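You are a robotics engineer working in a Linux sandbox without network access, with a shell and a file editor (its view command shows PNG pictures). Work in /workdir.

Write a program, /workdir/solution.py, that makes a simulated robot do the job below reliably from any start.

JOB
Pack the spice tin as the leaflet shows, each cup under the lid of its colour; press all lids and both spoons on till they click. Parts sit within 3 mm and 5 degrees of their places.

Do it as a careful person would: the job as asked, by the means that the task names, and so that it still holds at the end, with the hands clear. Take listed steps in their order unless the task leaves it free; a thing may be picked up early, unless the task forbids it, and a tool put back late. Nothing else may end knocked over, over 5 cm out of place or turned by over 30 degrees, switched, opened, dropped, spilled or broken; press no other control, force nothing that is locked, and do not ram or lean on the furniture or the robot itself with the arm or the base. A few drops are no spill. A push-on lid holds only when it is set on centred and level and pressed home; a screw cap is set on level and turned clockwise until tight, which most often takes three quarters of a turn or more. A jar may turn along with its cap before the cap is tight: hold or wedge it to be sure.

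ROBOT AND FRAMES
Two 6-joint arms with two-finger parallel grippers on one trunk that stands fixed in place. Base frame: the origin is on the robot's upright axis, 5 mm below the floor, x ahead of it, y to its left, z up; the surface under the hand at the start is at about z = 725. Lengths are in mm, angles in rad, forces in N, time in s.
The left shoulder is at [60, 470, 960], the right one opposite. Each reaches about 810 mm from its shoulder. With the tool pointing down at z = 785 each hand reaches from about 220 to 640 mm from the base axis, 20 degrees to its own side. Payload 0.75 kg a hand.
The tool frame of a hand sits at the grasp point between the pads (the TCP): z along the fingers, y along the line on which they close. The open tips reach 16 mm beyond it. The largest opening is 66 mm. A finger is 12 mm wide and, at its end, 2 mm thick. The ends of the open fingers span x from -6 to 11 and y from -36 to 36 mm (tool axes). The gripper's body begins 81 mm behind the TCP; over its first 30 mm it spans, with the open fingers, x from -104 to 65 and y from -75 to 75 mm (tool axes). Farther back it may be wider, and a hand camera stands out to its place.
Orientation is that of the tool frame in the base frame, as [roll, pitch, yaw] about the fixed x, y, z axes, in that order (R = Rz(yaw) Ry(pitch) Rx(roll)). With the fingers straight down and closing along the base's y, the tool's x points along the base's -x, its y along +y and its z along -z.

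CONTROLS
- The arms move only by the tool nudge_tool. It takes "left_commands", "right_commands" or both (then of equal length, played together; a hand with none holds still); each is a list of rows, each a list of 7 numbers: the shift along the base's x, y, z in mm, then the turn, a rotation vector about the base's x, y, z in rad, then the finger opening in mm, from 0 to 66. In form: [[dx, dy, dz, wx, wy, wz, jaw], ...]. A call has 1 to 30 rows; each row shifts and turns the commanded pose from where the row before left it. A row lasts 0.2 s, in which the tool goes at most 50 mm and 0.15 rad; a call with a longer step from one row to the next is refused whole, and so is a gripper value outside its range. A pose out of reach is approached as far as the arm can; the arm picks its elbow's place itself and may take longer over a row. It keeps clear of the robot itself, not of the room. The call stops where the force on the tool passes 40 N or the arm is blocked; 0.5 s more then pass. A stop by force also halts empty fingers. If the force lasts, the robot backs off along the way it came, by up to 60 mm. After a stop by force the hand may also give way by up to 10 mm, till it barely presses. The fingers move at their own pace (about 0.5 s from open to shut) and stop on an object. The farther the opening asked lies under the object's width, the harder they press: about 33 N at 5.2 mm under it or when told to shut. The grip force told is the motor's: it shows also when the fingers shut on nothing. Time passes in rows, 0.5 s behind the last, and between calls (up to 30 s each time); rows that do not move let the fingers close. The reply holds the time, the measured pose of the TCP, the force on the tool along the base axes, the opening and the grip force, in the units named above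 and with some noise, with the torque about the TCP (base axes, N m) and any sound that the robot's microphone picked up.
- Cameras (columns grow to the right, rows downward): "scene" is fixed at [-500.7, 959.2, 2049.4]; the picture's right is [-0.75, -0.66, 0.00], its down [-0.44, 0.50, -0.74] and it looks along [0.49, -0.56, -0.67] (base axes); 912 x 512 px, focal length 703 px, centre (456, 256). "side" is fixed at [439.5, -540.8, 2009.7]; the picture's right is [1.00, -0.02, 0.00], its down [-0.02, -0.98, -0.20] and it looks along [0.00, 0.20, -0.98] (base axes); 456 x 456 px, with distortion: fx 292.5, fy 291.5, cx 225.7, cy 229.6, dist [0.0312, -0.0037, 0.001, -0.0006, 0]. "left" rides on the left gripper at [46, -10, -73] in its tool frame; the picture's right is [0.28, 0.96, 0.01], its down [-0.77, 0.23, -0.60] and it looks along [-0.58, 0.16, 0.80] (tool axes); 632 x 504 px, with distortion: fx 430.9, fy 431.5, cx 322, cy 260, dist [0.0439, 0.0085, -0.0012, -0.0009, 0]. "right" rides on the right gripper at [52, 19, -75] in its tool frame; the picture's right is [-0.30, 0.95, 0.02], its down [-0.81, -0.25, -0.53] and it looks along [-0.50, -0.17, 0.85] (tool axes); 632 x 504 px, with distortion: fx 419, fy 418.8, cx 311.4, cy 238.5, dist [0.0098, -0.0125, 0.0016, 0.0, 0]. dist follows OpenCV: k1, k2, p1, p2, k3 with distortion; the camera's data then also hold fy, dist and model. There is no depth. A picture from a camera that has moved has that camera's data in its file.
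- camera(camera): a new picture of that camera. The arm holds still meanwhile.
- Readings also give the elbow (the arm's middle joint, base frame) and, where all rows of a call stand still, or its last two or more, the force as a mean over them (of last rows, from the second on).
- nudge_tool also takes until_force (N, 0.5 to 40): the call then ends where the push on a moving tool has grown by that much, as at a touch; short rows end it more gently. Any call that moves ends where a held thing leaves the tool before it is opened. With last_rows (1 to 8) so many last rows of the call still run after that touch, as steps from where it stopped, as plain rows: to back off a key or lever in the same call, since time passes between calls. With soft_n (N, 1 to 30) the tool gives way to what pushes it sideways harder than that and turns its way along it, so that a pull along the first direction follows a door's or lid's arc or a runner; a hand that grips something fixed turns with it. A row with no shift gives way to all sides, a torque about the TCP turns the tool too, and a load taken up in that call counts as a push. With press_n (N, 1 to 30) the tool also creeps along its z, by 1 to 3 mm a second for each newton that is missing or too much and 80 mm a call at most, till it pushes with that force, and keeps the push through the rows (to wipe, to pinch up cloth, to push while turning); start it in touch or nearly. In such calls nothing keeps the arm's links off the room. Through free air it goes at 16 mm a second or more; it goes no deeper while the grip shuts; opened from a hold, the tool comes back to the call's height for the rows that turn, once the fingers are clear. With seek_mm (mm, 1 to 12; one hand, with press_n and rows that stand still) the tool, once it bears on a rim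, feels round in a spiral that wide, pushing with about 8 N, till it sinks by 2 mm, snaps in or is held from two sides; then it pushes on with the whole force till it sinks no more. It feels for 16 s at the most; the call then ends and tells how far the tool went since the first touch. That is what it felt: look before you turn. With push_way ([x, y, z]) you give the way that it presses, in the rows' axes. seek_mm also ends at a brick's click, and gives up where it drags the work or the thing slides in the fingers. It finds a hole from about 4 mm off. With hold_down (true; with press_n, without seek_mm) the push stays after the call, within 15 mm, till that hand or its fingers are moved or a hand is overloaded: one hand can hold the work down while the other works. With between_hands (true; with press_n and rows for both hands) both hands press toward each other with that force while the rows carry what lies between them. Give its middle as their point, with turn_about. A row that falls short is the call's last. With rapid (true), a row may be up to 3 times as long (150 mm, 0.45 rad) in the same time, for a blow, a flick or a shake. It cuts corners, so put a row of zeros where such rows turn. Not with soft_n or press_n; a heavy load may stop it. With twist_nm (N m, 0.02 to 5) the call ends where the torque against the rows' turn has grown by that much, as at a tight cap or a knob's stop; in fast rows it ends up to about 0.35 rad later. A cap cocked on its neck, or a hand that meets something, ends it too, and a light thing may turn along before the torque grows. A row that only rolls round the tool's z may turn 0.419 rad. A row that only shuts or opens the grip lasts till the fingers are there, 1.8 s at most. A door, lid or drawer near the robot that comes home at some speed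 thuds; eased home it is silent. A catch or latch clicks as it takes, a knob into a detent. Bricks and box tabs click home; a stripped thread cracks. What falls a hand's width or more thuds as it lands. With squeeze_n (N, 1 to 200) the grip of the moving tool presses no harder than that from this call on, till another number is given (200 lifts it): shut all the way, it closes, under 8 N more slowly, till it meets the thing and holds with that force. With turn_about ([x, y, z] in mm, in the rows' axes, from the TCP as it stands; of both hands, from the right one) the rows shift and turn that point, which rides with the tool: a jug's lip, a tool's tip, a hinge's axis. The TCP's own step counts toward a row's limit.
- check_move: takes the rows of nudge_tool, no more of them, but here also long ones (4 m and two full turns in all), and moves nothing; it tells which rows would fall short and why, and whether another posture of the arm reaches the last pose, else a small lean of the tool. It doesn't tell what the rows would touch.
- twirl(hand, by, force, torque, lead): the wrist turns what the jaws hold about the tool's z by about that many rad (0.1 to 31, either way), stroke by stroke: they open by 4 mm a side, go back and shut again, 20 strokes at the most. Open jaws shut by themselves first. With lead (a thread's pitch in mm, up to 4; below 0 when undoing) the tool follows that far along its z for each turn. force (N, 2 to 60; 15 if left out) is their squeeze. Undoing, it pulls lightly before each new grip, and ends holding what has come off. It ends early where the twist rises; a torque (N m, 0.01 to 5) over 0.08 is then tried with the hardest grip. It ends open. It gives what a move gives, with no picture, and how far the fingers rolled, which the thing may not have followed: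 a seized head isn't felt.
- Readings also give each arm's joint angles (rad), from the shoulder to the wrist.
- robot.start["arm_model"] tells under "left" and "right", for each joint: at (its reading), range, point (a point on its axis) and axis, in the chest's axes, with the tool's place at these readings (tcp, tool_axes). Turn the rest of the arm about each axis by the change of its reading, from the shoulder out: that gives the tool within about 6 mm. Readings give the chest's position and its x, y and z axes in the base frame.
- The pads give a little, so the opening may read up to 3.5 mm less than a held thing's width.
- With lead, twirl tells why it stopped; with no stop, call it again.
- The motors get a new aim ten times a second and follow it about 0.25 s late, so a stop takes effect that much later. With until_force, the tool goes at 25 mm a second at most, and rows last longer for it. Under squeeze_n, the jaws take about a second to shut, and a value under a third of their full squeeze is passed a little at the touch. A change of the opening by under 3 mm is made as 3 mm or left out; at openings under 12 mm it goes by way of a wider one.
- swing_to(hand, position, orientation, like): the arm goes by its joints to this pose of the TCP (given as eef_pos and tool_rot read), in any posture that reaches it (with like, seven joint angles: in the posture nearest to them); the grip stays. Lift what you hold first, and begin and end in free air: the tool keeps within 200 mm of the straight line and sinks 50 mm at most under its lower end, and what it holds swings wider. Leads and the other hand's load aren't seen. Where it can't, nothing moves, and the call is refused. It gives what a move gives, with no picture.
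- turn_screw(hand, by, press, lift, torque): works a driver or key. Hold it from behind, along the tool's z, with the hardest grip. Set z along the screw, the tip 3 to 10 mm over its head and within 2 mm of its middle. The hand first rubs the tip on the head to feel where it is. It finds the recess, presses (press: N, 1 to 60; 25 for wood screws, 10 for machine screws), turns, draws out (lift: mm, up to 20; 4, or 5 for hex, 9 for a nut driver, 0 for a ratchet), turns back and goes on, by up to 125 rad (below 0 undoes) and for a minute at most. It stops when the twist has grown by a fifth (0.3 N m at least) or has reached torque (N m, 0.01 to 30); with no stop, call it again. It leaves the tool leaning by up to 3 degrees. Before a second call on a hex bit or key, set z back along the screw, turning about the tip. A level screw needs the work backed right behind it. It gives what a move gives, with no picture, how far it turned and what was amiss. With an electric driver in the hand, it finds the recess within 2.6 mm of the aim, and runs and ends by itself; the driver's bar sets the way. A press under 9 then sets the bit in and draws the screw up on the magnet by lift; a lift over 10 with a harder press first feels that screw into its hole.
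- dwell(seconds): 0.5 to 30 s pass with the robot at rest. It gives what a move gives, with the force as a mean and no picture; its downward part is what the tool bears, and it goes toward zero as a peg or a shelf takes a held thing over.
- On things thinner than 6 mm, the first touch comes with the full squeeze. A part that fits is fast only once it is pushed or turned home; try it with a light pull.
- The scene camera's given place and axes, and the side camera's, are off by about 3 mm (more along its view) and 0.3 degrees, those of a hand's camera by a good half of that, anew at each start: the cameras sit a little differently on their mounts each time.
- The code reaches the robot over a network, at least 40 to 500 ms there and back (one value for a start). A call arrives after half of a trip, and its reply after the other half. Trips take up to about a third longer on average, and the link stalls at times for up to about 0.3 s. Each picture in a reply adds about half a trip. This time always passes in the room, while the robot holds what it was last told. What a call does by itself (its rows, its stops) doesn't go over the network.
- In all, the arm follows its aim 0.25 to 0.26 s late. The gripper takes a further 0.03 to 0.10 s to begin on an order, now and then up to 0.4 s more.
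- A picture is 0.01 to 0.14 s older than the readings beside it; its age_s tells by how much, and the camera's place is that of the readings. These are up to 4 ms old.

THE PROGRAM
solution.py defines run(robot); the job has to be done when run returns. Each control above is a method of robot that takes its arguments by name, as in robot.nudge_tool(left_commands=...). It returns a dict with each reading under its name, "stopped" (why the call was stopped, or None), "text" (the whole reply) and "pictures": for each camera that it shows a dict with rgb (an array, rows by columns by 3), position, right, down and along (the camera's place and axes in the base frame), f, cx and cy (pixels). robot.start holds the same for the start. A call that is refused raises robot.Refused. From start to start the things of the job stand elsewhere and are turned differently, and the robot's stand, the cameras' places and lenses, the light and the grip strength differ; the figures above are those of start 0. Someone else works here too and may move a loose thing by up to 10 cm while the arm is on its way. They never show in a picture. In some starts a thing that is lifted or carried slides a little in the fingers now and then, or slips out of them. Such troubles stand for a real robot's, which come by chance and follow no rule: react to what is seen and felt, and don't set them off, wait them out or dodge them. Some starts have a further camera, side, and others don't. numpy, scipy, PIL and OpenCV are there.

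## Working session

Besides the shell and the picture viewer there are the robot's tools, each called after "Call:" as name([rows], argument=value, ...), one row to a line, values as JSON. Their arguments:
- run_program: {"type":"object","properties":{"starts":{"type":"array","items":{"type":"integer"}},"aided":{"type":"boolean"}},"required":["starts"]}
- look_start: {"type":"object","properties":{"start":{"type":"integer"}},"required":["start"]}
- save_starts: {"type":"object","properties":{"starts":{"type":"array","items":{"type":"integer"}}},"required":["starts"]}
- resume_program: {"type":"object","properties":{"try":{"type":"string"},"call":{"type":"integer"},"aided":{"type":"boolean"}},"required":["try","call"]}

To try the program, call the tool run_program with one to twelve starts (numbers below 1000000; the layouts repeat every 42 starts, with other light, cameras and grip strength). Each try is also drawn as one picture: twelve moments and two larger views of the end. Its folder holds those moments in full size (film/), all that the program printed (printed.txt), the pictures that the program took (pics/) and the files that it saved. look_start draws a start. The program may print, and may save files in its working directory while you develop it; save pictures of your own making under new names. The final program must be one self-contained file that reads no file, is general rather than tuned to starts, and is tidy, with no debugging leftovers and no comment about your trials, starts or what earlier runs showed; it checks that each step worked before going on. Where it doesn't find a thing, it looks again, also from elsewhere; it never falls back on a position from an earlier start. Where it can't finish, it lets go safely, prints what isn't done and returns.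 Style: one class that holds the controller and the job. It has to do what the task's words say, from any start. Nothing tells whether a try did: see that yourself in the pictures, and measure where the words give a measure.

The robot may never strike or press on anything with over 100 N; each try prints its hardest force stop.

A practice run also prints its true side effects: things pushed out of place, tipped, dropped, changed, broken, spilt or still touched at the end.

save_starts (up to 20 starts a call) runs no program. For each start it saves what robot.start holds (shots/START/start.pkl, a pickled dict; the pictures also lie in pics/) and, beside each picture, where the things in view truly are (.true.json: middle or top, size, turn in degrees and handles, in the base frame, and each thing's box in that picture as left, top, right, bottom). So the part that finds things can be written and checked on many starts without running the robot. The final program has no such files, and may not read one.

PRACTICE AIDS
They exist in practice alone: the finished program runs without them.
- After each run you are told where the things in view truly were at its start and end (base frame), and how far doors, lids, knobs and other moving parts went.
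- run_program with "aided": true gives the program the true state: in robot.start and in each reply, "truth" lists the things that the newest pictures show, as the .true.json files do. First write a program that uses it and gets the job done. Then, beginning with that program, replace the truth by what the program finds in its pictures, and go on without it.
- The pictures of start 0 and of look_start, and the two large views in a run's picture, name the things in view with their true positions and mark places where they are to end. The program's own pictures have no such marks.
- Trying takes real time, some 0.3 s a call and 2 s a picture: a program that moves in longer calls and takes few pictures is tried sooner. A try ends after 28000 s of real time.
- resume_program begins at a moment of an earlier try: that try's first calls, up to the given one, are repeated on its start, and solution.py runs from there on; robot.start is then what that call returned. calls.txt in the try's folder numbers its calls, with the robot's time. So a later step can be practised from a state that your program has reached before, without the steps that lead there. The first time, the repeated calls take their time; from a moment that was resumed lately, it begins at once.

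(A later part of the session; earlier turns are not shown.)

```bash
cd /workdir && cat src/j_skills.py
```

```text
    # ------------------------------------------------------------ the places in the tin

    def slot(self, index):
        """Where the foot of a cup belongs."""
        outward = way(self.heading + (index - 1) * np.pi / 3) * (index > 0)
        return self.tin.at + self.size * (UP * TIN_FLOOR + RING * outward)

    def gap_for(self, cup):
        """The spot near a cup's slot where it best passes its neighbours and the wall."""
        slot = self.slot(self.cups.index(cup))
        spots = slot + np.mgrid[-4:4.1:0.2, -4:4.1:0.2, 0:1].reshape(3, -1).T
        room = [(BORE - CUP.radius) * self.size - norm((spots - self.tin.at)[:, :2])]
        room += [norm((spots - other.at)[:, :2]) - 2 * CUP.radius * self.size for other in self.cups if other.packed]
        return spots[np.argmin((np.maximum(1.5 - np.array(room), 0) ** 2).sum(0) + 0.3 * norm(spots - slot) ** 2)]

    def clips(self, glass):
        """The sites of the two spoons on the glass lid."""
        axes = glass.axes @ turn(UP * np.pi * (glass.axes[:, 1] @ way(self.heading) > 0))
        return [Record(at=glass.at + self.size * axes @ [0, y, SPOON_SEAT], axes=axes, packed=True) for y in (-CLIP, CLIP)]

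    def base_of(self, thing):
        """What a part is set on."""
        return self.cups[self.lids.index(thing)] if thing.kind is LID else self.glass if thing.kind is SPOON else self.tin

    def goals(self, thing):
        """The sites at which a part counts as packed."""
        if thing.kind is SPOON:
            return [self.clips(self.glass)[self.spoons.index(thing)]]
        if thing.kind is GLASS:
            return [Record(at=self.tin.at + UP * GLASS_SEAT * self.size, axes=turn(UP * (self.heading + angle)), packed=True)
                    for angle in (-np.pi / 2, np.pi / 2)]
        at = self.gap_for(thing) if thing.kind is CUP else self.base_of(thing).at + UP * LID_SEAT * self.size
        return [Record(at=at, axes=np.eye(3), packed=True)]

    def tops(self):
        """What shows of each packed cup: its lid, or else the cup."""
        return [lid if lid.packed else cup for cup, lid in zip(self.cups, self.lids) if cup.packed]

    def see_tin(self, views):
        """Sets the tin and what is packed where close views show them. Returns the things that were found."""
        before = {thing: thing.at for thing in self.parts + [self.tin] if thing.packed}
        shown = [self.glass] if self.glass.packed else [self.tin] + self.tops()
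        found = [thing for thing in shown if self.locate(views, thing)]
        if not found:
            return found
        shift = np.median([thing.at - before[thing] for thing in found], 0)
        for thing in before.keys() - found:
            thing.at = thing.at + shift
        for cup, lid in zip(self.cups, self.lids):
            if lid.packed:
                cup.at = lid.at - UP * LID_SEAT * self.size
        turns = [wrap(heading_of(cup.at - self.tin.at) - heading_of(self.slot(i) - self.tin.at))
                 for i, cup in enumerate(self.cups) if i and cup.packed]
        self.heading += np.mean(turns or 0)
        return found

    # ------------------------------------------------------------ handling the parts

    def inspect(self, arm, thing, tips, axes):
        """Finds a thing from a short way back along the fingers."""
        arm.jaw = OPEN
        self.travel(arm, tips - axes @ [-5, 0, 60 + thing.kind.radius], axes)
        self.synchronise(arm)
        views = [self.look(arm)]
        if not (thing in self.see_tin(views) if thing.packed else self.locate(views, thing)):
            before = thing.at
            self.seek(self.tin if thing.packed else thing)
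            if norm(thing.at - before) > 5:
                raise Trouble(f"the {thing.name} was moved")

    def reach_for(self, arm, thing, tips, axes, opening):
        """Brings the fingertips straight down to a place on a thing."""
        above = np.r_[tips[:2], thing.at[2] + thing.kind.height * self.size + 5]
        arm.jaw = opening
        self.move(arm, (in_reach(arm, above + UP * 25 - axes @ TIP, axes, REACH), axes, 20),
                  (above + UP * 8 - axes @ TIP, axes, 8))
        self.guide(arm, TIP, above, axes, 1.5)
        if self.guide(arm, TIP, tips, axes, 1.0)[2] > 2:
            raise Trouble(f"the fingers did not get down to the {thing.name}")

    def drag(self, thing, goal):
        """Hooks the shut fingers inside a thing's rim and draws it along."""
        x, radius, height = self.size * np.array(thing.kind.hook)
        onward = way(heading_of(goal - thing.at))
        hook = x * thing.axes[:, 0] + radius * onward + UP * height
        arm = self.nearest_arm(thing.at + hook)
        poses = (HEADINGS[:, None] @ LEANS).reshape(-1, 3, 3)
        axes = poses[self.pose_costs(arm, thing.at + hook, poses, 0, thing).argmin()]
        self.inspect(arm, thing, thing.at + UP * height, axes)
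        self.reach_for(arm, thing, thing.at + hook, axes, 0)
        shift = (goal - thing.at) * [1, 1, 0]
        self.move(arm, (arm.p + shift + 0.14 * radius * onward, axes, 4))
        thing.at = thing.at + shift
        self.move(arm, (arm.p - 0.07 * radius * onward + UP * 3, axes, 3), (arm.p + UP * 40, axes, 10))
        self.seek(thing)

    def grasp(self, arm, thing, axes):
        kind, expected = thing.kind, thing.axes
        self.inspect(arm, thing, self.grip_point(kind, thing, axes) + axes @ [20, 0, -15] * (kind is SPOON), axes)
        if kind in (GLASS, SPOON):
            change = heading_of((thing.axes @ expected.T)[:, 0])
            if abs(change) > 0.15:
                raise Trouble(f"the {thing.name} has turned")
            axes = turn(UP * change) @ axes
        width = kind.grip.width * self.size
        self.reach_for(arm, thing, self.grip_point(kind, thing, axes), axes, width + kind.grip.room)
        self.set_jaws(arm, max(width - 9 * np.sign(kind.grip.room), 0))
        arm.load = thing
        arm.hold, arm.hold_axes = arm.axes.T @ (thing.at - arm.p) * [1, 0, 1], axes.T @ thing.axes
        if not holds(arm) or abs(arm.width - width) > 5 + 0.2 * width:
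            self.release(arm, thing)
            raise Trouble(f"the fingers missed the {thing.name}")

    def hold_pose(self, arm, site, axes):
        """The tool's axes, near the given ones, at which its load stands as at the site."""
        level = site.axes @ arm.hold_axes.T
        if arm.load.kind in (CUP, LID):
            level = turn(UP * (heading_of(axes[:, 1]) - heading_of(level[:, 1]))) @ level
        return level

    def vantage(self, arm, view, site, place, axes):
        """The tool place near the given one from which a site shows best past the load in the view."""
        base = self.base_of(arm.load)
        edge = base.at + base.size * base.kind.outline[:, :3] @ base.axes.T
        edge = edge[norm((edge - site.at)[:, :2]) < (55 if base is self.glass else np.inf)]
        places = place + np.mgrid[-70:71:10, -70:71:10, 0:1].reshape(3, -1).T
        seen = sample(view, project(view, (edge - places[:, None]) @ axes @ view.axes.T + view.p))[1].mean(1)
        costs = self.pose_costs(arm, places + axes @ TIP, np.tile(axes, (len(places), 1, 1)), arm.width, arm.load)
        return places[np.argmax(np.minimum(seen, 0.85) - 0.002 * norm(places - place) - np.minimum(costs, 500) / 20)]

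    def bring(self, carry):
        """Carries the load over its site. Returns the site as a close look shows it, and the tool's axes for it."""
        arm, site, thing = carry.arm, carry.site, carry.arm.load
        self.rise(arm, 55)
        height = max(self.tin.at[2] + TIN.height * self.size + (50 if thing.kind is SPOON else 22), site.at[2] + 45)
        place = np.r_[site.at[:2], height] - carry.leave @ arm.hold
        if site.packed:
            place = self.vantage(arm, self.see_load(arm)[0], site, place, carry.leave)
        self.travel(arm, place, carry.leave)
        view, seen = self.see_load(arm)
        if site.packed:
            if not seen:
                raise Trouble(f"the {thing.name} sits askew in the fingers")
            found = self.see_tin([view])
            if self.base_of(thing) not in found and len(found) < 2:
                before = self.tin.at
                self.seek(self.glass if self.glass.packed else self.tin)
                site.at = site.at + self.tin.at - before
                raise Trouble("the tin was moved")
            site = min(self.goals(thing), key=lambda goal: norm(goal.at - site.at) + np.abs(goal.axes - site.axes).sum())
        axes = self.hold_pose(arm, site, carry.leave)
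        if stretch(arm, site.at - axes @ arm.hold, axes) > REACH + 3:
            raise Trouble(f"the {thing.name} cannot be set down as it is held")
        inward = (self.tin.at - site.at) * [0.06, 0.06, 0] * site.packed
        self.move(arm, (in_reach(arm, np.r_[site.at[:2], height - 8] + inward - axes @ arm.hold, axes, REACH), axes, 15))
        self.guide(arm, arm.hold, site.at + inward / 2 + UP * (thing.kind.entry * self.size + 14), axes, 2.0)
        return site, axes

    def lower(self, arm, site, axes):
        """Lines the load up just over its site and lets it down."""
        entry = arm.load.kind.entry * self.size * site.packed
        self.guide(arm, arm.hold, site.at + UP * (entry + 5), axes, 0.6 if site.packed else 3, 7)
        if entry > 15:
            if self.guide(arm, arm.hold, site.at + UP * (entry - 7), axes, 3, 1)[2] > 4.5:
                raise Trouble(f"the {arm.load.name} caught on its neighbours")
            self.guide(arm, arm.hold, site.at + UP * 7, axes, 1.5)
        self.guide(arm, arm.hold, site.at + UP, axes, 3, 1)

    def press(self, arm, goal, clicks):
        """Bears down harder and harder on the load, keeping it over the goal, till it has clicked."""
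        slack = arm.aim - arm.q
        for _ in range(16):
            if self.clicks > clicks or arm.force[2] > 30:
                break
            lever, J = arm.axes @ arm.hold, arm.J.copy()
            J[:3] += np.cross(J[3:].T, lever).T
            aside = np.linalg.solve(J, np.r_[0.7 * (goal - arm.p - lever)[:2], 0, 0, 0, 0])
            self.send(arm, [arm.aim + aside - 3 * J[2] / STIFFNESS] * 2)
        self.send(arm, [arm.q + slack] * 2)

    def settle(self, arm, goal):
        """Takes the weight of the load and eases it to the goal."""
        axes = arm.axes
        goal = np.r_[goal[:2], min((arm.p + axes @ arm.hold)[2], goal[2] + 1) + 1]
        self.move(arm, (arm.p + UP * 3, axes, 2))
        self.guide(arm, arm.hold, goal, axes, 0.6, 6)

    def release(self, arm, site):
        thing, arm.load = arm.load, None
        thing.at, thing.axes, thing.packed = np.r_[(arm.p + arm.axes @ arm.hold)[:2], site.at[2]], site.axes, site.packed
        self.set_jaws(arm, thing.kind.grip.width * self.size + thing.kind.grip.room)
        self.rise(arm, 40)

    def put(self, carry):
        arm, thing = carry.arm, carry.arm.load
        site, axes = self.bring(carry)
        clicks = self.clicks
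        if not site.packed:
            self.lower(arm, site, axes)
            self.guide(arm, arm.hold, site.at - UP, axes, 3, 2)
        elif thing.kind is CUP:
            self.lower(arm, site, axes)
            self.see_tin([self.see_load(arm)[0]])
            self.guide(arm, arm.hold, self.slot(self.cups.index(thing)), axes, 0.6, 6)
        else:
            if self.attempt(self.lower, arm, site, axes):
                self.attempt(self.press, arm, site.at, clicks)
            if self.clicks == clicks:
                raise Trouble(f"the {thing.name} did not click")
            if thing.kind is LID:
                self.attempt(self.settle, arm, self.slot(self.lids.index(thing)) + UP * LID_SEAT * self.size)
        self.release(arm, site)
```

```bash
cd /workdir && cat src/k_job.py; cat dev/x_dev.py dev/x_log.py
```

```text
    # ------------------------------------------------------------ the job

    def attempt(self, step, *values):
        """Runs a step. False if it met with trouble."""
        try:
            step(*values)
        except Trouble as trouble:
            self.trouble = trouble
            return False
        return True

    def draw_tin_near(self):
        for _ in range(3):
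            place = self.place_for_tin()
            if self.glass.packed or norm(place - self.tin.at) < 8:
                return
            self.attempt(self.drag, self.tin, place)

    def set_aside(self, arm):
        """Puts the load down on a free spot."""
        thing, lean = arm.load, np.argmax(LEANS[:, 2] @ arm.hold_axes[:, 2])
        carries = []
        for site in self.resting_sites(thing, [arm]):
            grips = [values[:, lean:lean + 1] for values in self.grip_costs(arm, thing, site)]
            carries.append(self.best_carry(arm, thing, site, grips, grips))
        for carry in sorted(carries, key=lambda carry: carry.cost)[:3]:
            if holds(arm):
                self.attempt(self.put, carry)

    def transfer(self, thing):
        """Brings a part to its place, or a stage nearer to it."""
        self.draw_tin_near()
        carry = self.plan(thing, self.goals(thing))
        if carry.cost > HOPELESS:
            if thing.kind is SPOON:
                self.drag(thing, thing.at + 70 * way(heading_of(self.trays[1].at - thing.at) / 2))
            raise Trouble(f"the {thing.name} cannot be reached")
        arm = carry.arm
        self.grasp(arm, thing, carry.take)
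        for _ in range(3):
            if holds(arm):
                self.attempt(self.put, carry)
        if holds(arm):
            self.set_aside(arm)
        if arm.load:
            thing.at, arm.load = np.r_[(arm.p + arm.axes @ arm.hold)[:2], self.table + TRAY_FLOOR], None
            self.attempt(self.rise, arm, 40)
            self.seek(thing)

    def pack(self, things):
        for thing in things:
            for _ in range(9):
                if not thing.packed:
                    self.attempt(self.transfer, thing)
            if not thing.packed:
                raise self.trouble

    def review(self):
        """Looks the tin over from two sides. Returns the views."""
        for _ in range(2):
            arm = self.nearest_arm(self.tin.at)
            views = self.sweep(arm, [(self.tin.at, self.table + 175, swing, 0.25) for swing in (-0.4, 0.4)])
            if self.see_tin(views):
                break
            self.seek(self.glass if self.glass.packed else self.tin)
        return views

    def straighten(self, thing, goal):
        _, arm, axes = self.handiest(thing, thing)
        self.grasp(arm, thing, axes)
        self.attempt(self.settle, arm, np.r_[self.slot(goal)[:2], thing.at[2]])
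        self.release(arm, thing)

    def tidy(self):
        """Eases cups that stand off their places back to them."""
        for _ in range(5):
            self.review()
            misses = [norm((cup.at - self.slot(i))[:2]) for i, cup in enumerate(self.cups)]
            if max(misses) < 1.7:
                return
            self.attempt(self.straighten, self.tops()[np.argmax(misses)], np.argmax(misses))

    def check_spoons(self):
        views = self.review()
        for spoon in self.spoons:
            clip = min(self.clips(self.glass), key=lambda clip: norm(clip.at - spoon.at))
            spoon.packed = self.locate(views, spoon) and norm(spoon.at - clip.at) < 3

    def run(self):
        try:
            self.survey()
            self.draw_tin_near()
            self.choose_heading()
            for things in (self.cups, self.lids):
                self.pack(things)
                self.tidy()
            self.pack([self.glass] + self.spoons)
            self.check_spoons()
            self.pack(self.spoons)
        except Trouble as trouble:
            left = ", ".join(thing.name for thing in self.parts if not thing.packed)
            print(f"Stopped because {trouble}. Not packed: {left or 'all parts'}.")
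        for arm in sorted(self.arms, key=lambda arm: arm.parked):
            self.attempt(self.park, arm)


def run(robot):
    Packer(robot).run()
import pickle,time,copy,os
np.set_printoptions(precision=1,suppress=True,linewidth=200)
def _draw(v,t,o,before=None):
    im=(v.rgb*(0.7+0.3*v.clear[...,None])).clip(0,255).astype(np.uint8);P=t.at+t.size*o[:,:3]@t.axes.T
    f=(np.cross(o[:,3:6]@t.axes.T,t.axes[:,2])*(v.C-P)).sum(1)>0
    for u in project(v,P-np.outer(f*o[:,6]*t.size,t.axes[:,2])): cv2.circle(im,tuple((u*8).round().astype(int)),6,(0,255,255),-1,cv2.LINE_AA,3)
    return im
_fit=fit
def fit(views,thing,slack,outline=None,tin=None):
    a=thing.at;r=_fit(views,thing,slack,outline,tin)
    if len(views)==1 and hasattr(views[0],'n'):
        v=views[0];v.k=getattr(v,'k',0)+1;im=_draw(v,thing,thing.kind.outline if outline is None else outline)
        cv2.putText(im,'%d %.2f %.2f %s'%(v.n,*r,thing.at-a),(5,20),0,.6,(255,0,255),2);cv2.imwrite('fit_%03d_%d.jpg'%(v.n,v.k),im[...,::-1])
    return r
class Spy:
    def __init__(s,robot): s.r=robot;s.start=robot.start;s.Refused=robot.Refused;s.n=0;s.T={t['name']:t for t in robot.start.get('truth',[])};s.f=open('trace.txt','w');s.last=robot.start;s.spoons=[]
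    def __getattr__(s,name):
        def call(**k):
            if s.n>1500: raise SystemExit('too many calls')
            r=getattr(s.r,name)(**k);s.n+=1;s.T.update({t['name']:t for t in r.get('truth',[])})
            for t in r.get('truth',[]):
                if 'spoon' in t['name']: s.spoons=[u for u in s.spoons if norm(np.subtract(u['centre'],t['centre']))>3]+[t]
            if 'clock' in r and 'left_eef_pos' in r:
                s.last=r;x={k:v for k,v in r.items() if v and 'joints allow' not in k and not k.startswith(('stops so','stopped in')) and not k.startswith(('left_','right_','left joints','right joints','chest','clock','text','truth','pictures'))}
                if x: (x!={'heard':'snap'} and print('  !',s.n,str(x)[:200]));print('  !',s.n,x,file=s.f)
            return r
        return call
class Dev(Packer):
    def look(s,arm):
        v=Packer.look(s,arm);v.n=s.robot.n
        if s.parts:
            w=copy.copy(v);w.rgb=w.rgb.astype(np.uint8);w.arm=None;w.hand=arm.hand;pickle.dump(w.__dict__,open('view_%03d.pkl'%v.n,'wb'))
        return v
    def move(s,arm,*legs,**k):
        try: Packer.move(s,arm,*legs,**k)
        finally: print(s.robot.n,s.robot.last['clock'],arm.hand[0],'goal',legs[-1][0],'miss',arm.p-legs[-1][0],turn_of(arm.axes@legs[-1][1].T)*1e3,'F',arm.force,'w',arm.width,'spare',(arm.aim-arm.q-lead(arm,arm.q,arm.sense))*1e3,file=s.robot.f,flush=True)
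    def save(s,tag):
        K=['TIN','CUP','LID','GLASS','SPOON','CUP_TRAY','LID_TRAY']
        class Pk(pickle.Pickler):
            def persistent_id(_,o):
                if o is Record: return 'Record'
                for k in K:
                    if o is globals()[k]: return k
        Pk(open('state_%d.pkl'%s.robot.n,'wb')).dump({k:v for k,v in s.__dict__.items() if k not in('robot','views')});print('== saved',s.robot.n,tag,'t',s.robot.last['clock'])
    def load(s,run,n):
        class Un(pickle.Unpickler):
            def persistent_load(_,k): return globals()[k]
        s.__dict__.update(Un(open('/workdir/runs/%s/state_%d.pkl'%(run,n),'rb')).load());s.robot.n=n;s.views=[]
SP=dict(zip(COLOURS,'salt turmeric mustard chilli cardamom masala cumin'.split()))
def true(P,name):
    T=P.robot.T;c,k=(name.split()+[''])[:2];n='glass tin lid' if c=='glass' else SP[c]+' cup' if k=='cup' else c+' cup lid'
    f=lambda t:np.r_[t['centre'][:2],t['foot_top_z'][0]]
    return (f(T[n])-f(T['round spice tin']),T[n]['tilt']) if n in T else None
def resume(robot,run,n):
    P=Dev.__new__(Dev);P.robot=Spy(robot);P.load(run,n);return P
def _wrap(name,after):
    def f(s,*a,**k):
        arm=a[0] if hasattr(a[0],'hand') else None;pre=(getattr(arm,'hold',0),getattr(arm,'hold_axes',np.eye(3)),s.robot.n)
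        r=getattr(Packer,name)(s,*a,**k);after(s,a,r,pre);return r
    setattr(Dev,name,f)
def _t(s,*a): print('   ',s.robot.n,*a,file=s.robot.f,flush=True)
_wrap('see_load',lambda s,a,r,pre:_t(s,'HOLD',a[0].load.name,'w',a[0].width,a[0].hold-pre[0],turn_of(a[0].hold_axes@pre[1].T)*1e3))
_wrap('guide',lambda s,a,r,pre:_t(s,'GUIDE',r,'tol',a[4],'calls',s.robot.n-pre[2]))
_wrap('see_tin',lambda s,a,r,pre:_t(s,'SEE',s.tin.at,'head %.1f'%np.degrees(s.heading),[t.name for t in r],np.array([norm((c.at-s.slot(i))[:2]) for i,c in enumerate(s.cups) if c.packed])))
def _send(s,arm,aims):
    try: Packer.send(s,arm,aims)
    finally:
        if getattr(s,'goal',None) is not None: _t(s,'PRESS',arm.p+arm.axes@arm.hold-s.goal,'F',turn(-UP*bearing(arm,arm.p))@arm.force,arm.width,s.robot.last.get('heard'))
def _press(s,arm,goal,*a):
    s.goal=goal;_t(s,'PRESS0',arm.p+arm.axes@arm.hold-s.goal,'F',turn(-UP*bearing(arm,arm.p))@arm.force)
    try: return Packer.press(s,arm,goal,*a)
    finally: s.goal=None
Dev.send=_send;Dev.press=_press
def _attempt(s,step,*a):
    r=Packer.attempt(s,step,*a)
    if not r: print('  TROUBLE',s.robot.n,step.__name__,str(s.trouble)[:90]);_t(s,'TROUBLE',step.__name__,s.trouble)
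    return r
def _transfer(s,t):
    s.note='';n=s.robot.n;_t(s,'TRANSFER',t.name)
    try: Packer.transfer(s,t)
    finally:
        s.quiet_save();print('%d-%d'%(n,s.robot.n),t.name,s.note,'ok' if t.packed else '--',errs(s,t))
def _plan(s,t,g):
    c=Packer.plan(s,t,g);s.note='%s%.0f/%.0f'%(c.arm.hand[0],c.cost,100*np.arccos(-c.take[2,2]));return c
def _seek(s,t):
    a=t.at;n=s.robot.n
    try: Packer.seek(s,t)
    finally: print('  seek',n,s.robot.n,t.name,t.at-a)
def quiet_save(s):
    import io,contextlib
    tr=s.__dict__.pop('trouble',None)
    with contextlib.redirect_stdout(io.StringIO()): s.save('')
    s.trouble=tr
def errs(P,t=None):
    T=P.robot.T
    if not T: return ''
    if t is not None and t.kind in (GLASS,SPOON): return true(P,'glass lid') if t.kind is GLASS else ''
    c=np.array([true(P,t.name)[0][:2] for t in P.cups]);k=[i for i,t in enumerate(P.cups) if t.packed and i]
    if not k: return ''
    h=np.angle(np.mean([np.exp(1j*(heading_of(c[i])-(i-1)*np.pi/3)) for i in k]))
    return np.array([norm(c[i]-(i>0)*55.6*P.size*way(h+(i-1)*np.pi/3)[:2]) for i in [0]+k]).max().round(1)
def _tidy(s):
    n=s.robot.n;Packer.tidy(s);s.quiet_save();print('%d-%d tidy'%(n,s.robot.n),errs(s),max(norm((c.at-s.slot(i))[:2]) for i,c in enumerate(s.cups)).round(1))
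def _survey(s):
    try: Packer.survey(s)
    finally: keep(s)
    s.quiet_save();print(s.robot.n,'survey size %.3f'%s.size,s.tin.at,[int(norm((s.tin.at-a.shoulder)[:2])) for a in s.arms])
def keep(P):
    V=[]
    for v in P.views:
        d={k:v.__dict__[k] for k in ('K','slop','q','width','p','axes','C','R','J')};d['hand']=v.arm.hand
        d['rgb']=cv2.imencode('.png',v.rgb.clip(0,255).round().astype(np.uint8))[1];d['clear']=cv2.imencode('.png',v.clear)[1];V.append(d)
    pickle.dump((V,P.robot.T,P.robot.spoons),open('views.pkl','wb'))
Dev.attempt=_attempt;Dev.transfer=_transfer;Dev.plan=_plan;Dev.seek=_seek;Dev.quiet_save=quiet_save;Dev.tidy=_tidy;Dev.survey=_survey
def run(robot):
    P=Dev(Spy(robot));P.run();print('END',P.robot.n,P.robot.last['clock'])
```

```bash
cd /workdir && cat dev/build.py dev/ed.py && cat src/a_head.py src/b_geom.py
```

```text
import sys,glob
s=''.join(open(f).read() for f in sorted(glob.glob('/workdir/src/*.py')))
for f in sys.argv[1:]: s+='\n\n'+open('/workdir/dev/'+f).read()
open('/workdir/solution.py','w').write(s);compile(s,'solution.py','exec')
def sub(f,*pairs):
    f='/workdir/'+f;s=open(f).read()
    for a,b in pairs:
        assert s.count(a)==1,(f,a,s.count(a)); s=s.replace(a,b)
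    open(f,'w').write(s)
def cut(f,a,b,new):
    f='/workdir/'+f;s=open(f).read();i=s.index(a);j=s.index(b,i+1) if b else len(s);open(f,'w').write(s[:i]+new+s[j:])
"""Packs the spice tin with two soft arms that are guided by their hand cameras."""
from itertools import product

import cv2
import numpy as np
from scipy import sparse
from scipy.optimize import linear_sum_assignment
from scipy.sparse.csgraph import connected_components
from scipy.spatial import ConvexHull, cKDTree
from scipy.spatial.transform import Rotation

HANDS = ("right", "left")
JOINTS = [0, 1, 3, 4, 5, 6]  # the readings list a seventh joint that cannot move
UP = np.array([0.0, 0.0, 1.0])
OPEN = 66.0
REACH = 590.0  # of the wrist from the shoulder
EASY_REACH = 570.0  # beyond this, the joints' friction reads as nearly enough force to stop the arm
HIGH = 1085.0  # a tool at this height clears everything on the table
STAND = (182.0, 815.0, 28.0)  # the robot's own plate: its front edge, middle height and half thickness
DETOUR = 4.0  # what setting a part down on its way costs, in the planner's measure of awkwardness
SHIFT = 90.0  # the farthest that the tin is drawn toward the arms
HOPELESS = 150.0  # a carry that costs more is not tried
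STIFFNESS = 1000.0 * np.array([200, 265, 400, 150, 100, 100])  # of the joints, in N mm a radian
TIP = np.array([3.0, 0.0, 16.5])  # the point between the fingertips, in tool axes
# Sections of a finger: z, its edges in x, and its faces in y from half the opening.
FINGER = np.array([[16.5, -2.0, 8.0, 0.15, 2.3], [-38.5, -21.5, 19.3, 5.5, 25.5],
                   [-49.0, -25.5, 30.0, 6.5, 27.5], [-61.0, -29.0, 30.0, 7.0, 28.0]])


class Record:
    """A bundle of named values."""

    def __init__(self, **values):
        self.__dict__.update(values)


# ---------------------------------------------------------------- geometry

def turn(vector):
    """Rotation matrix of a rotation vector."""
    return cv2.Rodrigues(np.asarray(vector, float))[0]


def turn_of(matrix):
    """Rotation vector of a rotation matrix."""
    return Rotation.from_matrix(matrix).as_rotvec()


def norm(a):
    return np.linalg.norm(a, axis=-1)


def wrap(angle):
    return (angle + np.pi) % (2 * np.pi) - np.pi


def way(angle):
    """Level unit vectors for headings."""
    return np.stack([np.cos(angle), np.sin(angle), np.zeros(np.shape(angle))], -1)


def heading_of(vector):
    return np.arctan2(vector[..., 1], vector[..., 0])


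def tool_axes(heading, lean):
    """Fingers down with their tips swung by lean toward heading; they close level, across it."""
    return turn(UP * heading) @ turn([0, -lean, 0]) @ np.diag([-1.0, 1.0, -1.0])


def forward(arm, q):
    """Tool place, tool axes and Jacobian at the joint angles q."""
    R, t = np.eye(3), np.zeros(3)
    axes, points = np.empty((6, 3)), np.empty((6, 3))
    for i, (axis, point, angle) in enumerate(zip(arm.hinges, arm.points, q - arm.q0)):
        axes[i], points[i] = R @ axis, R @ point + t
        R = R @ turn(axis * angle)
        t = points[i] - R @ point
    p = R @ arm.p0 + t
    return p, R @ arm.R0, np.vstack([np.cross(axes, p - points).T, axes.T])


def inverse(arm, p, R, seed, any_heading=False):
    """Joint angles near the seed that come closest to the tool pose."""
    q, weight = seed.copy(), np.array([1, 1, 1, 300, 300, 0.0 if any_heading else 150.0])
    for _ in range(80):
        at, axes, J = forward(arm, q)
        rest = R @ axes.T
        miss = np.r_[p - at, rest[2, 1], -rest[2, 0], np.arctan2(rest[1, 0] - rest[0, 1], rest[0, 0] + rest[1, 1])]
        J = J * weight[:, None]
        step = np.linalg.solve(J.T @ J + 30 * np.eye(6), J.T @ (miss * weight) + 5 * (seed - q))
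        q = np.clip(q + step / max(1, np.abs(step).max() / 0.25), *arm.limits)
        if norm(step) < 1e-4:
            break
    return q


def posture(arm, p, R):
    """Rough joint angles for a tool pose, with the elbow up and the forearm unrolled."""
    wrist = p - arm.tool_length * R[:, 2] - arm.shoulder
    heading, rise = heading_of(wrist), np.arcsin(wrist[2] / norm(wrist))
    bend = np.arccos(min(norm(wrist) / arm.span, 0.99))
    dip = np.arctan2(-R[2, 2], R[:, 2] @ way(heading))
    return np.array([arm.side * heading, np.pi / 2 - bend - rise - arm.straight, arm.straight + 2 * bend, 0,
                     dip - bend + rise, arm.side * wrap(heading + np.pi / 2 - heading_of(R[:, 1]))])


def bearing(arm, place):
    return heading_of(place - arm.shoulder)


def stretch(arm, p, R):
    """How far the wrist lies from the shoulder at a tool pose."""
    return norm(p - arm.tool_length * R[..., 2] - arm.shoulder)


def in_reach(arm, p, R, reach=EASY_REACH):
    """A tool place, drawn toward the shoulder as far as the arm needs."""
    for _ in range(200):
        if stretch(arm, p, R) > reach:
            p = p - 2 * way(bearing(arm, p))
    return p


def lean_for(arm, lean):
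    """The given lean, unless the arm has a load to keep level."""
    return np.arctan2(-arm.hold_axes[0, 2], -arm.hold_axes[2, 2]) if arm.load else lean


def holds(arm):
    """Whether a load still keeps the fingers from where they were sent."""
    return arm.load is not None and abs(arm.width - arm.jaw) > 2.5


def gaze(arm, spot, height, swing, lean):
    """A tool pose at a given height whose camera has the spot in sight, beside the fingers."""
    axes = tool_axes(bearing(arm, spot) + swing * arm.side, lean_for(arm, lean))
    ray, eye = axes @ arm.eye_axes @ [0, -0.2, 1], axes @ arm.eye
    place = spot + ray * (height + eye[2] - spot[2]) / ray[2] - eye
    place[0] = max(place[0], 260)
    return in_reach(arm, place, axes), axes


def lead(arm, q, sense):
    """How far each joint's aim lies ahead of the joint while it moves in the given sense."""
    lever = np.abs(forward(arm, q)[2][2]) / 500
    friction = np.array([0.0015, 0.004 + 0.015 * lever[1], 0.004, 0.001, 0.003, 0.0015])
    return sense * friction - lever * [0, 0.024, 0.011, 0, 0, 0]


def arm_of(start, hand):
    """The record of one arm: its model, its calibration and what it was last told."""
    model, chest = start["arm_model"][hand], np.array(start["chest position"])
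    axes = np.array(model["axis"])[JOINTS]
    arm = Record(hand=hand, q0=np.array(model["at"])[JOINTS], hinges=axes / norm(axes)[:, None],
                 points=np.array(model["point"])[JOINTS] + chest, p0=np.array(model["tcp"]) + chest,
                 R0=turn(turn_of(np.array(model["tool_axes"]).T)),
                 limits=np.array(model["range"])[JOINTS].T + [[0.02], [-0.02]])
    arm.shoulder, elbow, wrist = arm.points[[1, 2, 4]]
    arm.side = -np.sign(arm.shoulder[1])  # the left arm mirrors the right one
    upper, fore = elbow - arm.shoulder, wrist - elbow
    arm.straight = arm.q0[2] - np.arccos(upper @ fore / norm(upper) / norm(fore))
    arm.limits[0, 2] = arm.straight + 0.25
    arm.span, arm.tool_length = norm(upper) + norm(fore), norm(arm.p0 - wrist)
    place, lens = camera_pose(start["pictures"][hand])
    arm.eye, arm.eye_axes = arm.R0.T @ (place - arm.p0), arm.R0.T @ lens
    arm.errors = np.zeros(12)  # joint zeros, then the camera's shift and turn on its bracket
    arm.q, arm.aim, arm.sense = arm.q0.copy(), arm.q0.copy(), np.zeros(6)
    arm.jaw, arm.width, arm.load, arm.parked = OPEN, OPEN, None, False
    return arm


def joints_of(arm, reply):
    """The joint readings, sharpened by the finer reading of the tool's place."""
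    q = np.array(reply[arm.hand + "_joint angles"])[JOINTS]
    p, R, J = forward(arm, q)
    read = Rotation.from_euler("xyz", reply[arm.hand + "_tool_rot"]).as_matrix()
    weight = np.repeat([1 / 0.1, 1 / 0.0006], 3)
    miss, J = np.r_[reply[arm.hand + "_eef_pos"] - p, turn_of(read @ R.T)] * weight, J * weight[:, None]
    return q + np.linalg.solve(J.T @ J + np.eye(6) / 0.0006 ** 2, J.T @ miss)


# ---------------------------------------------------------------- cameras

def camera_pose(picture):
    axes = np.c_[picture["right"], picture["down"], picture["along"]]
    return np.array(picture["position"], float), turn(turn_of(axes))


def view_of(picture, arm):
    """A hand's picture, freed of distortion, with the joint angles at which it was taken."""
    f, rgb = picture["f"], np.ascontiguousarray(picture["rgb"])
    K = np.array([[f, 0, picture["cx"]], [0, picture.get("fy", f), picture["cy"]], [0, 0, 1]], float)
    maps = cv2.initUndistortRectifyMap(K, np.array(picture.get("dist", np.zeros(5)), float), None, K,
                                       rgb.shape[1::-1], cv2.CV_32FC1)
    inside = np.pad(np.ones(np.subtract(rgb.shape[:2], 6), np.uint8), 3)
    view = Record(rgb=cv2.remap(rgb, *maps, cv2.INTER_CUBIC, borderMode=cv2.BORDER_REPLICATE).astype(np.float32),
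                  clear=cv2.remap(inside, *maps, cv2.INTER_NEAREST) & inside,
                  K=K, arm=arm, slop=np.zeros(6), q=arm.q.copy(), width=arm.width)
    place, lens = camera_pose(picture)
    p, R, J = forward(arm, view.q)
    axes = lens @ arm.eye_axes.T
    weight = np.repeat([1 / 0.1, 1 / 0.0004], 3)
    miss, J = np.r_[place - axes @ arm.eye - p, turn_of(axes @ R.T)] * weight, J * weight[:, None]
    view.q += np.linalg.solve(J.T @ J + np.eye(6) / 0.001 ** 2, J.T @ miss)
    pose_view(view)
    return view


def pose_view(view):
    """Puts the tool and the camera of a view where the calibration says that they were."""
    arm = view.arm
    p, axes, view.J = forward(arm, view.q + arm.errors[:6])
    view.p, view.axes = p + view.slop[:3], turn(view.slop[3:]) @ axes
    eye, lens = bracket(arm)
    view.C, view.R = view.p + view.axes @ eye, view.axes @ lens


def bracket(arm):
    """The calibrated place and axes of a hand's camera in its tool frame."""
    twist = turn(arm.errors[9:])
    return twist @ arm.eye + arm.errors[6:9], twist @ arm.eye_axes


def project(view, points):
    local = (points - view.C) @ view.R @ view.K.T
    return np.clip(local[..., :2] / np.maximum(local[..., 2:], 1.0), -20000, 20000)


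def hide(view, corners, margin):
    """Marks what a convex body covers in a view as not to be looked at."""
    hull = cv2.convexHull(project(view, corners).round().astype(np.int32))
    cv2.fillConvexPoly(view.clear, hull, 0)
    cv2.polylines(view.clear, [hull], True, 0, 2 * margin + 1)


def finger_corners(opening):
    """Corners by finger, section and corner, in tool axes."""
    return np.array([[[(x, side * (y + opening / 2), cut[0]) for x in cut[1:3] for y in cut[3:]]
                      for cut in FINGER] for side in (-1, 1)])


def hand_points(opening):
    """Points on the fingers and on the gripper's body, in tool axes."""
    corners = finger_corners(opening)
    corners = np.concatenate([corners, corners[:, :, 1::2].mean(2, keepdims=True)], 2)
    shares = np.linspace(0, 1, 14)[:, None, None, None] ** 1.3
    fingers = corners[:, 0] + shares * (corners[:, 1] - corners[:, 0])
    body = [(x, y * half, z) for x, half, z in ((70, 38, -55), (38, 80, -65), (0, 80, -65), (-38, 80, -65), (-108, 40, -70))
            for y in (-1, -0.5, 0, 0.5, 1)]
    return np.vstack([fingers.reshape(-1, 3), corners[:, 2:].reshape(-1, 3), body])


def hide_fingers(view, margin):
    for finger in finger_corners(view.width) @ view.axes.T + view.p:
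        for i in range(len(finger) - 1):
            hide(view, np.vstack(finger[i:i + 2]), margin)


def sample(view, pixels):
    """Colours at a grid of pixels, and which of them are in sight."""
    pixels = pixels.astype(np.float32)
    return (cv2.remap(view.rgb, pixels, None, cv2.INTER_LINEAR, borderMode=cv2.BORDER_REPLICATE),
            cv2.remap(view.clear, pixels, None, cv2.INTER_NEAREST) > 0)
```

```bash
cd /workdir && cat dev/off.py dev/t6.py dev/x_t.py v/sh.py v/tr.sh dev/plot.py; ls runs; ls runs/032* | head -30
```

```text
import sys,pickle,glob,time,copy;sys.path.insert(0,'/workdir/dev')
import numpy as np
np.set_printoptions(precision=2,suppress=True,linewidth=200)
from plot import *
_s=''.join(open(f).read() for f in sorted(glob.glob('/workdir/src/*.py')));open('/tmp/all.py','w').write(_s);exec(compile(_s,'/tmp/all.py','exec'))
def load6(st):
    L=pickle.load(open(f'/workdir/runs/006_start{st}/log.pkl','rb'));S=L[0][2]
    arms={h:arm_of(S,h) for h in HANDS};V=[]
    errs,pts=pickle.load(open(f'/workdir/v/cal{st}.pkl','rb'))
    for h,e in zip(HANDS,errs):
        a=arms[h];a.errors=e.copy();a.errors[6:9]+=a.eye-turn(e[9:])@a.eye
    T={}
    for i,e in enumerate(L[1:]):
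        n,k,r=e[:3]
        if n=='camera':
            h=k['camera']
            if h not in arms or (st==0 and i<52): continue
            v=view_of(r['pictures'][h],arms[h]);hide_fingers(v,3);T.update({t['name']:t for t in r.get('truth',[])});v.call=i+1;V.append(v)
        elif 'left_eef_pos' in r:
            for h,a in arms.items(): a.q=joints_of(a,r);a.width=r[h+'_gripper_width']
    return T,arms,V
def draw(v,things,k=1,outline=None):
    im=cv2.resize((v.rgb*(0.6+0.4*v.clear[...,None])).clip(0,255).astype(np.uint8),None,fx=k,fy=k,interpolation=cv2.INTER_CUBIC)
    for t in things:
        o=t.kind.outline if outline is None else outline
        P=t.at+t.size*o[:,:3]@t.axes.T
        f=(np.cross(o[:,3:6]@t.axes.T,t.axes[:,2])*(v.C-P)).sum(1)>0
        for u in project(v,P-np.outer(f*o[:,6]*t.size,t.axes[:,2])): cv2.circle(im,tuple((((u+.5)*k-.5)*8).round().astype(int)),7,(0,255,255),-1,cv2.LINE_AA,3)
    return im
def crop(v,t,n=380,outline=None):
    u=project(v,t.at+UP*t.kind.height/2);r=1.3*t.kind.radius*v.K[0,0]/((t.at-v.C)@v.R[:,2]);k=n/2/r
    w=copy.copy(v);M=np.array([[k,0,n/2-k*u[0]],[0,k,n/2-k*u[1]],[0,0,1]]);w.K=M@v.K
    w.rgb=cv2.warpAffine(v.rgb,M[:2],(n,n),flags=cv2.INTER_CUBIC);w.clear=cv2.warpAffine(v.clear,M[:2],(n,n))
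    return draw(w,[t],outline=outline)
def load(run,tags=None):
    import json
    S,log,pics=pickle.load(open(f'/workdir/runs/{run}/log.pkl','rb'));arms=[arm_of(S,h) for h in HANDS];V=[]
    for h,tag,q,w,p in pics:
        if tags and tag not in tags: continue
        a=arms[HANDS.index(h)];a.q=q;a.width=w;v=view_of(p,a);hide_fingers(v,6);v.tag=tag;V.append(v)
    return {t['name']:t for t in S['truth']},arms,V,log,S
def load14(st):
    T,arms,V,log,S=load(f'014_start{st}');E,SL,pts=pickle.load(open(f'/workdir/v/c14_{st}.pkl','rb'))
    for a,e in zip(arms,E): a.errors=e
    for v,s in zip(V,SL): v.slop=s;pose_view(v)
    return T,arms,V,pts,S
def near(V,c,n=10,r=20): return sorted([v for v in V if sample(v,project(v,(c+r*way(np.arange(12)))[None]))[1].mean()>.8],key=lambda v:norm(v.C-c))[:n]
def foot(t): return np.r_[t['centre'][:2],t['foot_top_z'][0]]
def state(run,n):
    class Un(pickle.Unpickler):
        def persistent_load(_,k): return globals()[k]
    P=Packer.__new__(Packer);P.__dict__.update(Un(open('/workdir/runs/%s/state_%d.pkl'%(run,n),'rb')).load());return P
def view(run,n):
    v=Record(**pickle.load(open('/workdir/runs/%s/view_%03d.pkl'%(run,n),'rb')));v.rgb=v.rgb.astype(np.float32);return v
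def truth(st): 
    import json
    T={}
    for f in glob.glob(f'/workdir/shots/{st}/pics/*.true.json'):
        j=json.load(open(f));T.update({t['name']:t for t in (j if isinstance(j,list) else j['things'])})
    return T
def polar(v,c,r0,r1,step=.1,n=360):
    rr=np.arange(r0,r1,step);P=c+rr[:,None,None]*way(np.arange(n)*2*np.pi/n)[None];col,s=sample(v,project(v,P));return rr,col,s
def surveyed(st):
    d=sorted(glob.glob(f'/workdir/runs/*_start{st}/views.pkl'))[-1].split('/')[-2]
    n=min(int(f.split('_')[-1][:-4]) for f in glob.glob(f'/workdir/runs/{d}/state_*.pkl'));return state(d,n)
def views_of(P,run):
    V,T,sp=pickle.load(open(f'/workdir/runs/{run}/views.pkl','rb'));W=[]
    for d in V:
        v=Record(**d);v.rgb=cv2.imdecode(v.rgb,-1).astype(np.float32);v.clear=cv2.imdecode(v.clear,-1);v.arm=P.arms[HANDS.index(v.hand)];W.append(v)
    return W,T
def chart(P,title='',k=.42):
    im=np.full((int(700*k),int(1300*k),3),255,np.uint8);u=lambda p:(int((650-p[1])*k),int((830-p[0])*k))
    for p in P.clutter.data: cv2.circle(im,u(p),1,(255,150,150) if p[2]<P.table+60 else (200,0,0),-1)
    for a in P.arms:
        for r in (560,650,700): cv2.circle(im,u(a.shoulder),int(r*k),(180,220,180),1)
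    cv2.line(im,u((182,-650)),u((182,650)),(0,0,0))
    for t in P.trays: cv2.polylines(im,[np.array([u(t.at+t.axes[:,:2]@(t.kind.half*t.size*c)) for c in ([1,1],[1,-1],[-1,-1],[-1,1])])],True,(120,120,120))
    for t in P.parts+[P.tin]:
        for x,r,_ in P.size*np.array(t.kind.solids): cv2.circle(im,u(t.at+x*t.axes[:,0]),int(r*k),(0,0,200),1)
    cv2.putText(im,title,(3,15),0,.5,(0,0,0));return im
def sheet(ims,cols):
    ims=ims+[np.full_like(ims[0],255)]*(-len(ims)%cols);cv2.imwrite('/workdir/v/a.png',np.vstack([np.hstack(ims[i:i+cols]) for i in range(0,len(ims),cols)])[...,::-1])
exec(open('/workdir/dev/off.py').read())
def dry(P):
    o=[]
    for t in P.cups+P.lids+[P.glass]+P.spoons:
        s=''
        for _ in range(3):
            c=P.plan(t,P.goals(t));s+='%s%.0f/%.0f/%.0f'%(c.arm.hand[0],c.cost,100*np.arccos(-c.take[2,2]),stretch(c.arm,P.grip_point(t.kind,c.site,c.leave)-c.leave@TIP,c.leave))
            t.at,t.axes,t.packed=c.site.at,c.site.axes,c.site.packed
            if t.packed: break
            s+='>'
        o.append(s)
    print('  ',*o[:7]);print('  ',*o[7:14]);print('  ',*o[14:])
def prepared(st):
    P=surveyed(st)
    if not hasattr(P,'area'):
        import os
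        if not os.path.exists(f'/workdir/v/tr{st}.pkl'):
            V,T=views_of(P,f'029_start{st}')
            for t in P.trays: t.at[2]=P.table;fit_tray(V,t)
            pickle.dump(([(t.at,t.half) for t in P.trays],work_area(V,P.tin.at,P.trays)),open(f'/workdir/v/tr{st}.pkl','wb'))
        tr,P.area=pickle.load(open(f'/workdir/v/tr{st}.pkl','rb'))
        for t,(a,h) in zip(P.trays,tr): t.at,t.half=a,h
    return P
if __name__=='__main__':
  ims=[]
  for st in map(int,sys.argv[1:]):
    P=prepared(st);d=lambda:np.round([norm((P.tin.at-a.shoulder)[:2]) for a in P.arms]);d0=d();p=P.place_for_tin();s=p-P.tin.at;P.tin.at=p
    t=time.time();P.choose_heading();print(st,d0,s[:2].round(),d(),'heading',round(np.degrees(P.heading)),round(time.time()-t),[t.half for t in P.trays]);ims.append(chart(P,str(st)));dry(P)
  sheet(ims,3)
def run(robot):
    P=resume(robot,'032_start19',165)
    t=P.cups[3];c=P.plan(t,P.goals(t));a=c.arm
    def show(tag):
        v=P.look(a);u=P.robot.T['chilli cup'];print(tag,P.robot.n,a.p,'w',a.width,P.robot.last['right_finger_force'],u['centre'],u['tilt'],u['yaw'])
    for k in range(3):
        P.grasp(a,t,c.take);show('grip');z=a.p.copy()
        for dz in (3,6,12,25,55):
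            P.move(a,(z+UP*dz,c.take,4 if dz<20 else 20));show(dz)
            if not holds(a): break
        if holds(a):
            P.move(a,(z+UP*10,c.take,10),(z,c.take,4));P.release(a,t)
        else:
            a.load=None;P.rise(a,50);u=P.robot.T['chilli cup'];t.at=np.r_[np.array(u['centre'][:2])-[2,3],t.at[2]]
import sys,pickle,cv2,numpy as np,glob
# sh.py run cols scale items (N = raw view, N_k = fit picture)
run,cols,sc=glob.glob('/workdir/runs/'+sys.argv[1])[0],int(sys.argv[2]),float(sys.argv[3]);ims=[]
for it in sys.argv[4:]:
    if '_' in it: n,k=it.split('_');im=cv2.imread('%s/fit_%03d_%s.jpg'%(run,int(n),k))
    else:
        v=pickle.load(open('%s/view_%03d.pkl'%(run,int(it)),'rb'));im=np.ascontiguousarray(v['rgb'][...,::-1]);cv2.putText(im,it,(5,20),0,.6,(255,0,255),2)
    if im is not None: ims.append(cv2.resize(im,None,fx=sc,fy=sc,interpolation=cv2.INTER_AREA if sc<1 else cv2.INTER_CUBIC))
ims+=[ims[0]*0]*(-len(ims)%cols);cv2.imwrite('/workdir/v/a.png',np.vstack([np.hstack(ims[i:i+cols]) for i in range(0,len(ims),cols)]))
#!/bin/bash
awk -v a=$2 -v b=$3 '{n=($1=="!")?$2:$1} n>=a && n<=b' /workdir/runs/$1/trace.txt | sed 's/ spare.*//; s/  */ /g' | cut -c1-${4:-130}
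import numpy as np,cv2
COL=[(200,0,0),(0,0,220),(0,150,0),(200,0,200),(0,150,200),(0,0,0),(200,150,0)]
def panel(series,title='',w=300,h=220,line=True):
    im=np.full((h,w,3),255,np.uint8)
    X=np.concatenate([np.asarray(s[0],float) for s in series]);Y=np.concatenate([np.asarray(s[1],float) for s in series])
    x0,x1,y0,y1=np.nanmin(X),np.nanmax(X)+1e-9,np.nanmin(Y),np.nanmax(Y)+1e-9
    f=lambda x,y:(int(40+(x-x0)/(x1-x0)*(w-50)),int(h-20-(y-y0)/(y1-y0)*(h-40)))
    cv2.rectangle(im,f(x0,y0),f(x1,y1),(180,180,180))
    if y0<0<y1: cv2.line(im,f(x0,0),f(x1,0),(200,200,200))
    if x0<0<x1: cv2.line(im,f(0,y0),f(0,y1),(200,200,200))
    for s,c in zip(series,COL*9):
        P=[f(x,y) for x,y in zip(*s) if np.isfinite(y)]
        for p in P: cv2.circle(im,p,2 if len(P)<300 else 1,c,-1)
        if line: cv2.polylines(im,[np.array(P)],False,c)
    for t,p in (('%.3g'%y1,(0,25)),('%.3g'%y0,(0,h-20)),('%.3g'%x0,(35,h-5)),('%.3g'%x1,(w-45,h-5)),(title,(50,12))): cv2.putText(im,t,p,0,0.38,(0,0,0),1,cv2.LINE_AA)
    return im
def grid(ims,cols,fn='/workdir/v/a.png',rgb=False):
    h=max(m.shape[0] for m in ims);w=max(m.shape[1] for m in ims)
    ims=[cv2.copyMakeBorder(m,0,h-m.shape[0],0,w-m.shape[1],cv2.BORDER_CONSTANT) for m in ims]
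    ims=list(ims)+[ims[0]*0]*(-len(ims)%cols)
    g=np.vstack([np.hstack(ims[i:i+cols]) for i in range(0,len(ims),cols)])
    cv2.imwrite(fn,g[...,::-1] if rgb else g)
003_start4
004_start0
005_start0
006_start0
006_start12
006_start5
007_start0
009_start0
010_start0
011_start0
012_start0
012_start12
012_start9
013_start0
014_start11
014_start2
014_start24
014_start27
014_start30
014_start9
015_start11
016_start35
017_start35
018_start35
019_start35
020_start35
021_start0
021_start2
021_start35
022_start35
023_start35
024_start35
025_start35
026_start35
027_start35
028_start35
029_start10
029_start11
029_start12
029_start19
029_start23
029_start24
029_start25
029_start28
029_start36
029_start38
029_start8
029_start9
030_start24
031_start24
032_start11
032_start19
032_start24
032_start36
033_start19
runs/032_start11:
calls.txt
film
film.png
fit_069_1.jpg
fit_076_1.jpg
fit_078_1.jpg
fit_078_2.jpg
fit_090_1.jpg
fit_090_2.jpg
fit_096_1.jpg
fit_105_1.jpg
fit_107_1.jpg
fit_107_2.jpg
fit_120_1.jpg
fit_120_2.jpg
fit_120_3.jpg
fit_126_1.jpg
fit_133_1.jpg
fit_135_1.jpg
fit_135_2.jpg
fit_135_3.jpg
fit_145_1.jpg
fit_145_2.jpg
fit_145_3.jpg
fit_145_4.jpg
fit_151_1.jpg
fit_157_1.jpg
fit_159_1.jpg
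fit_159_2.jpg
```

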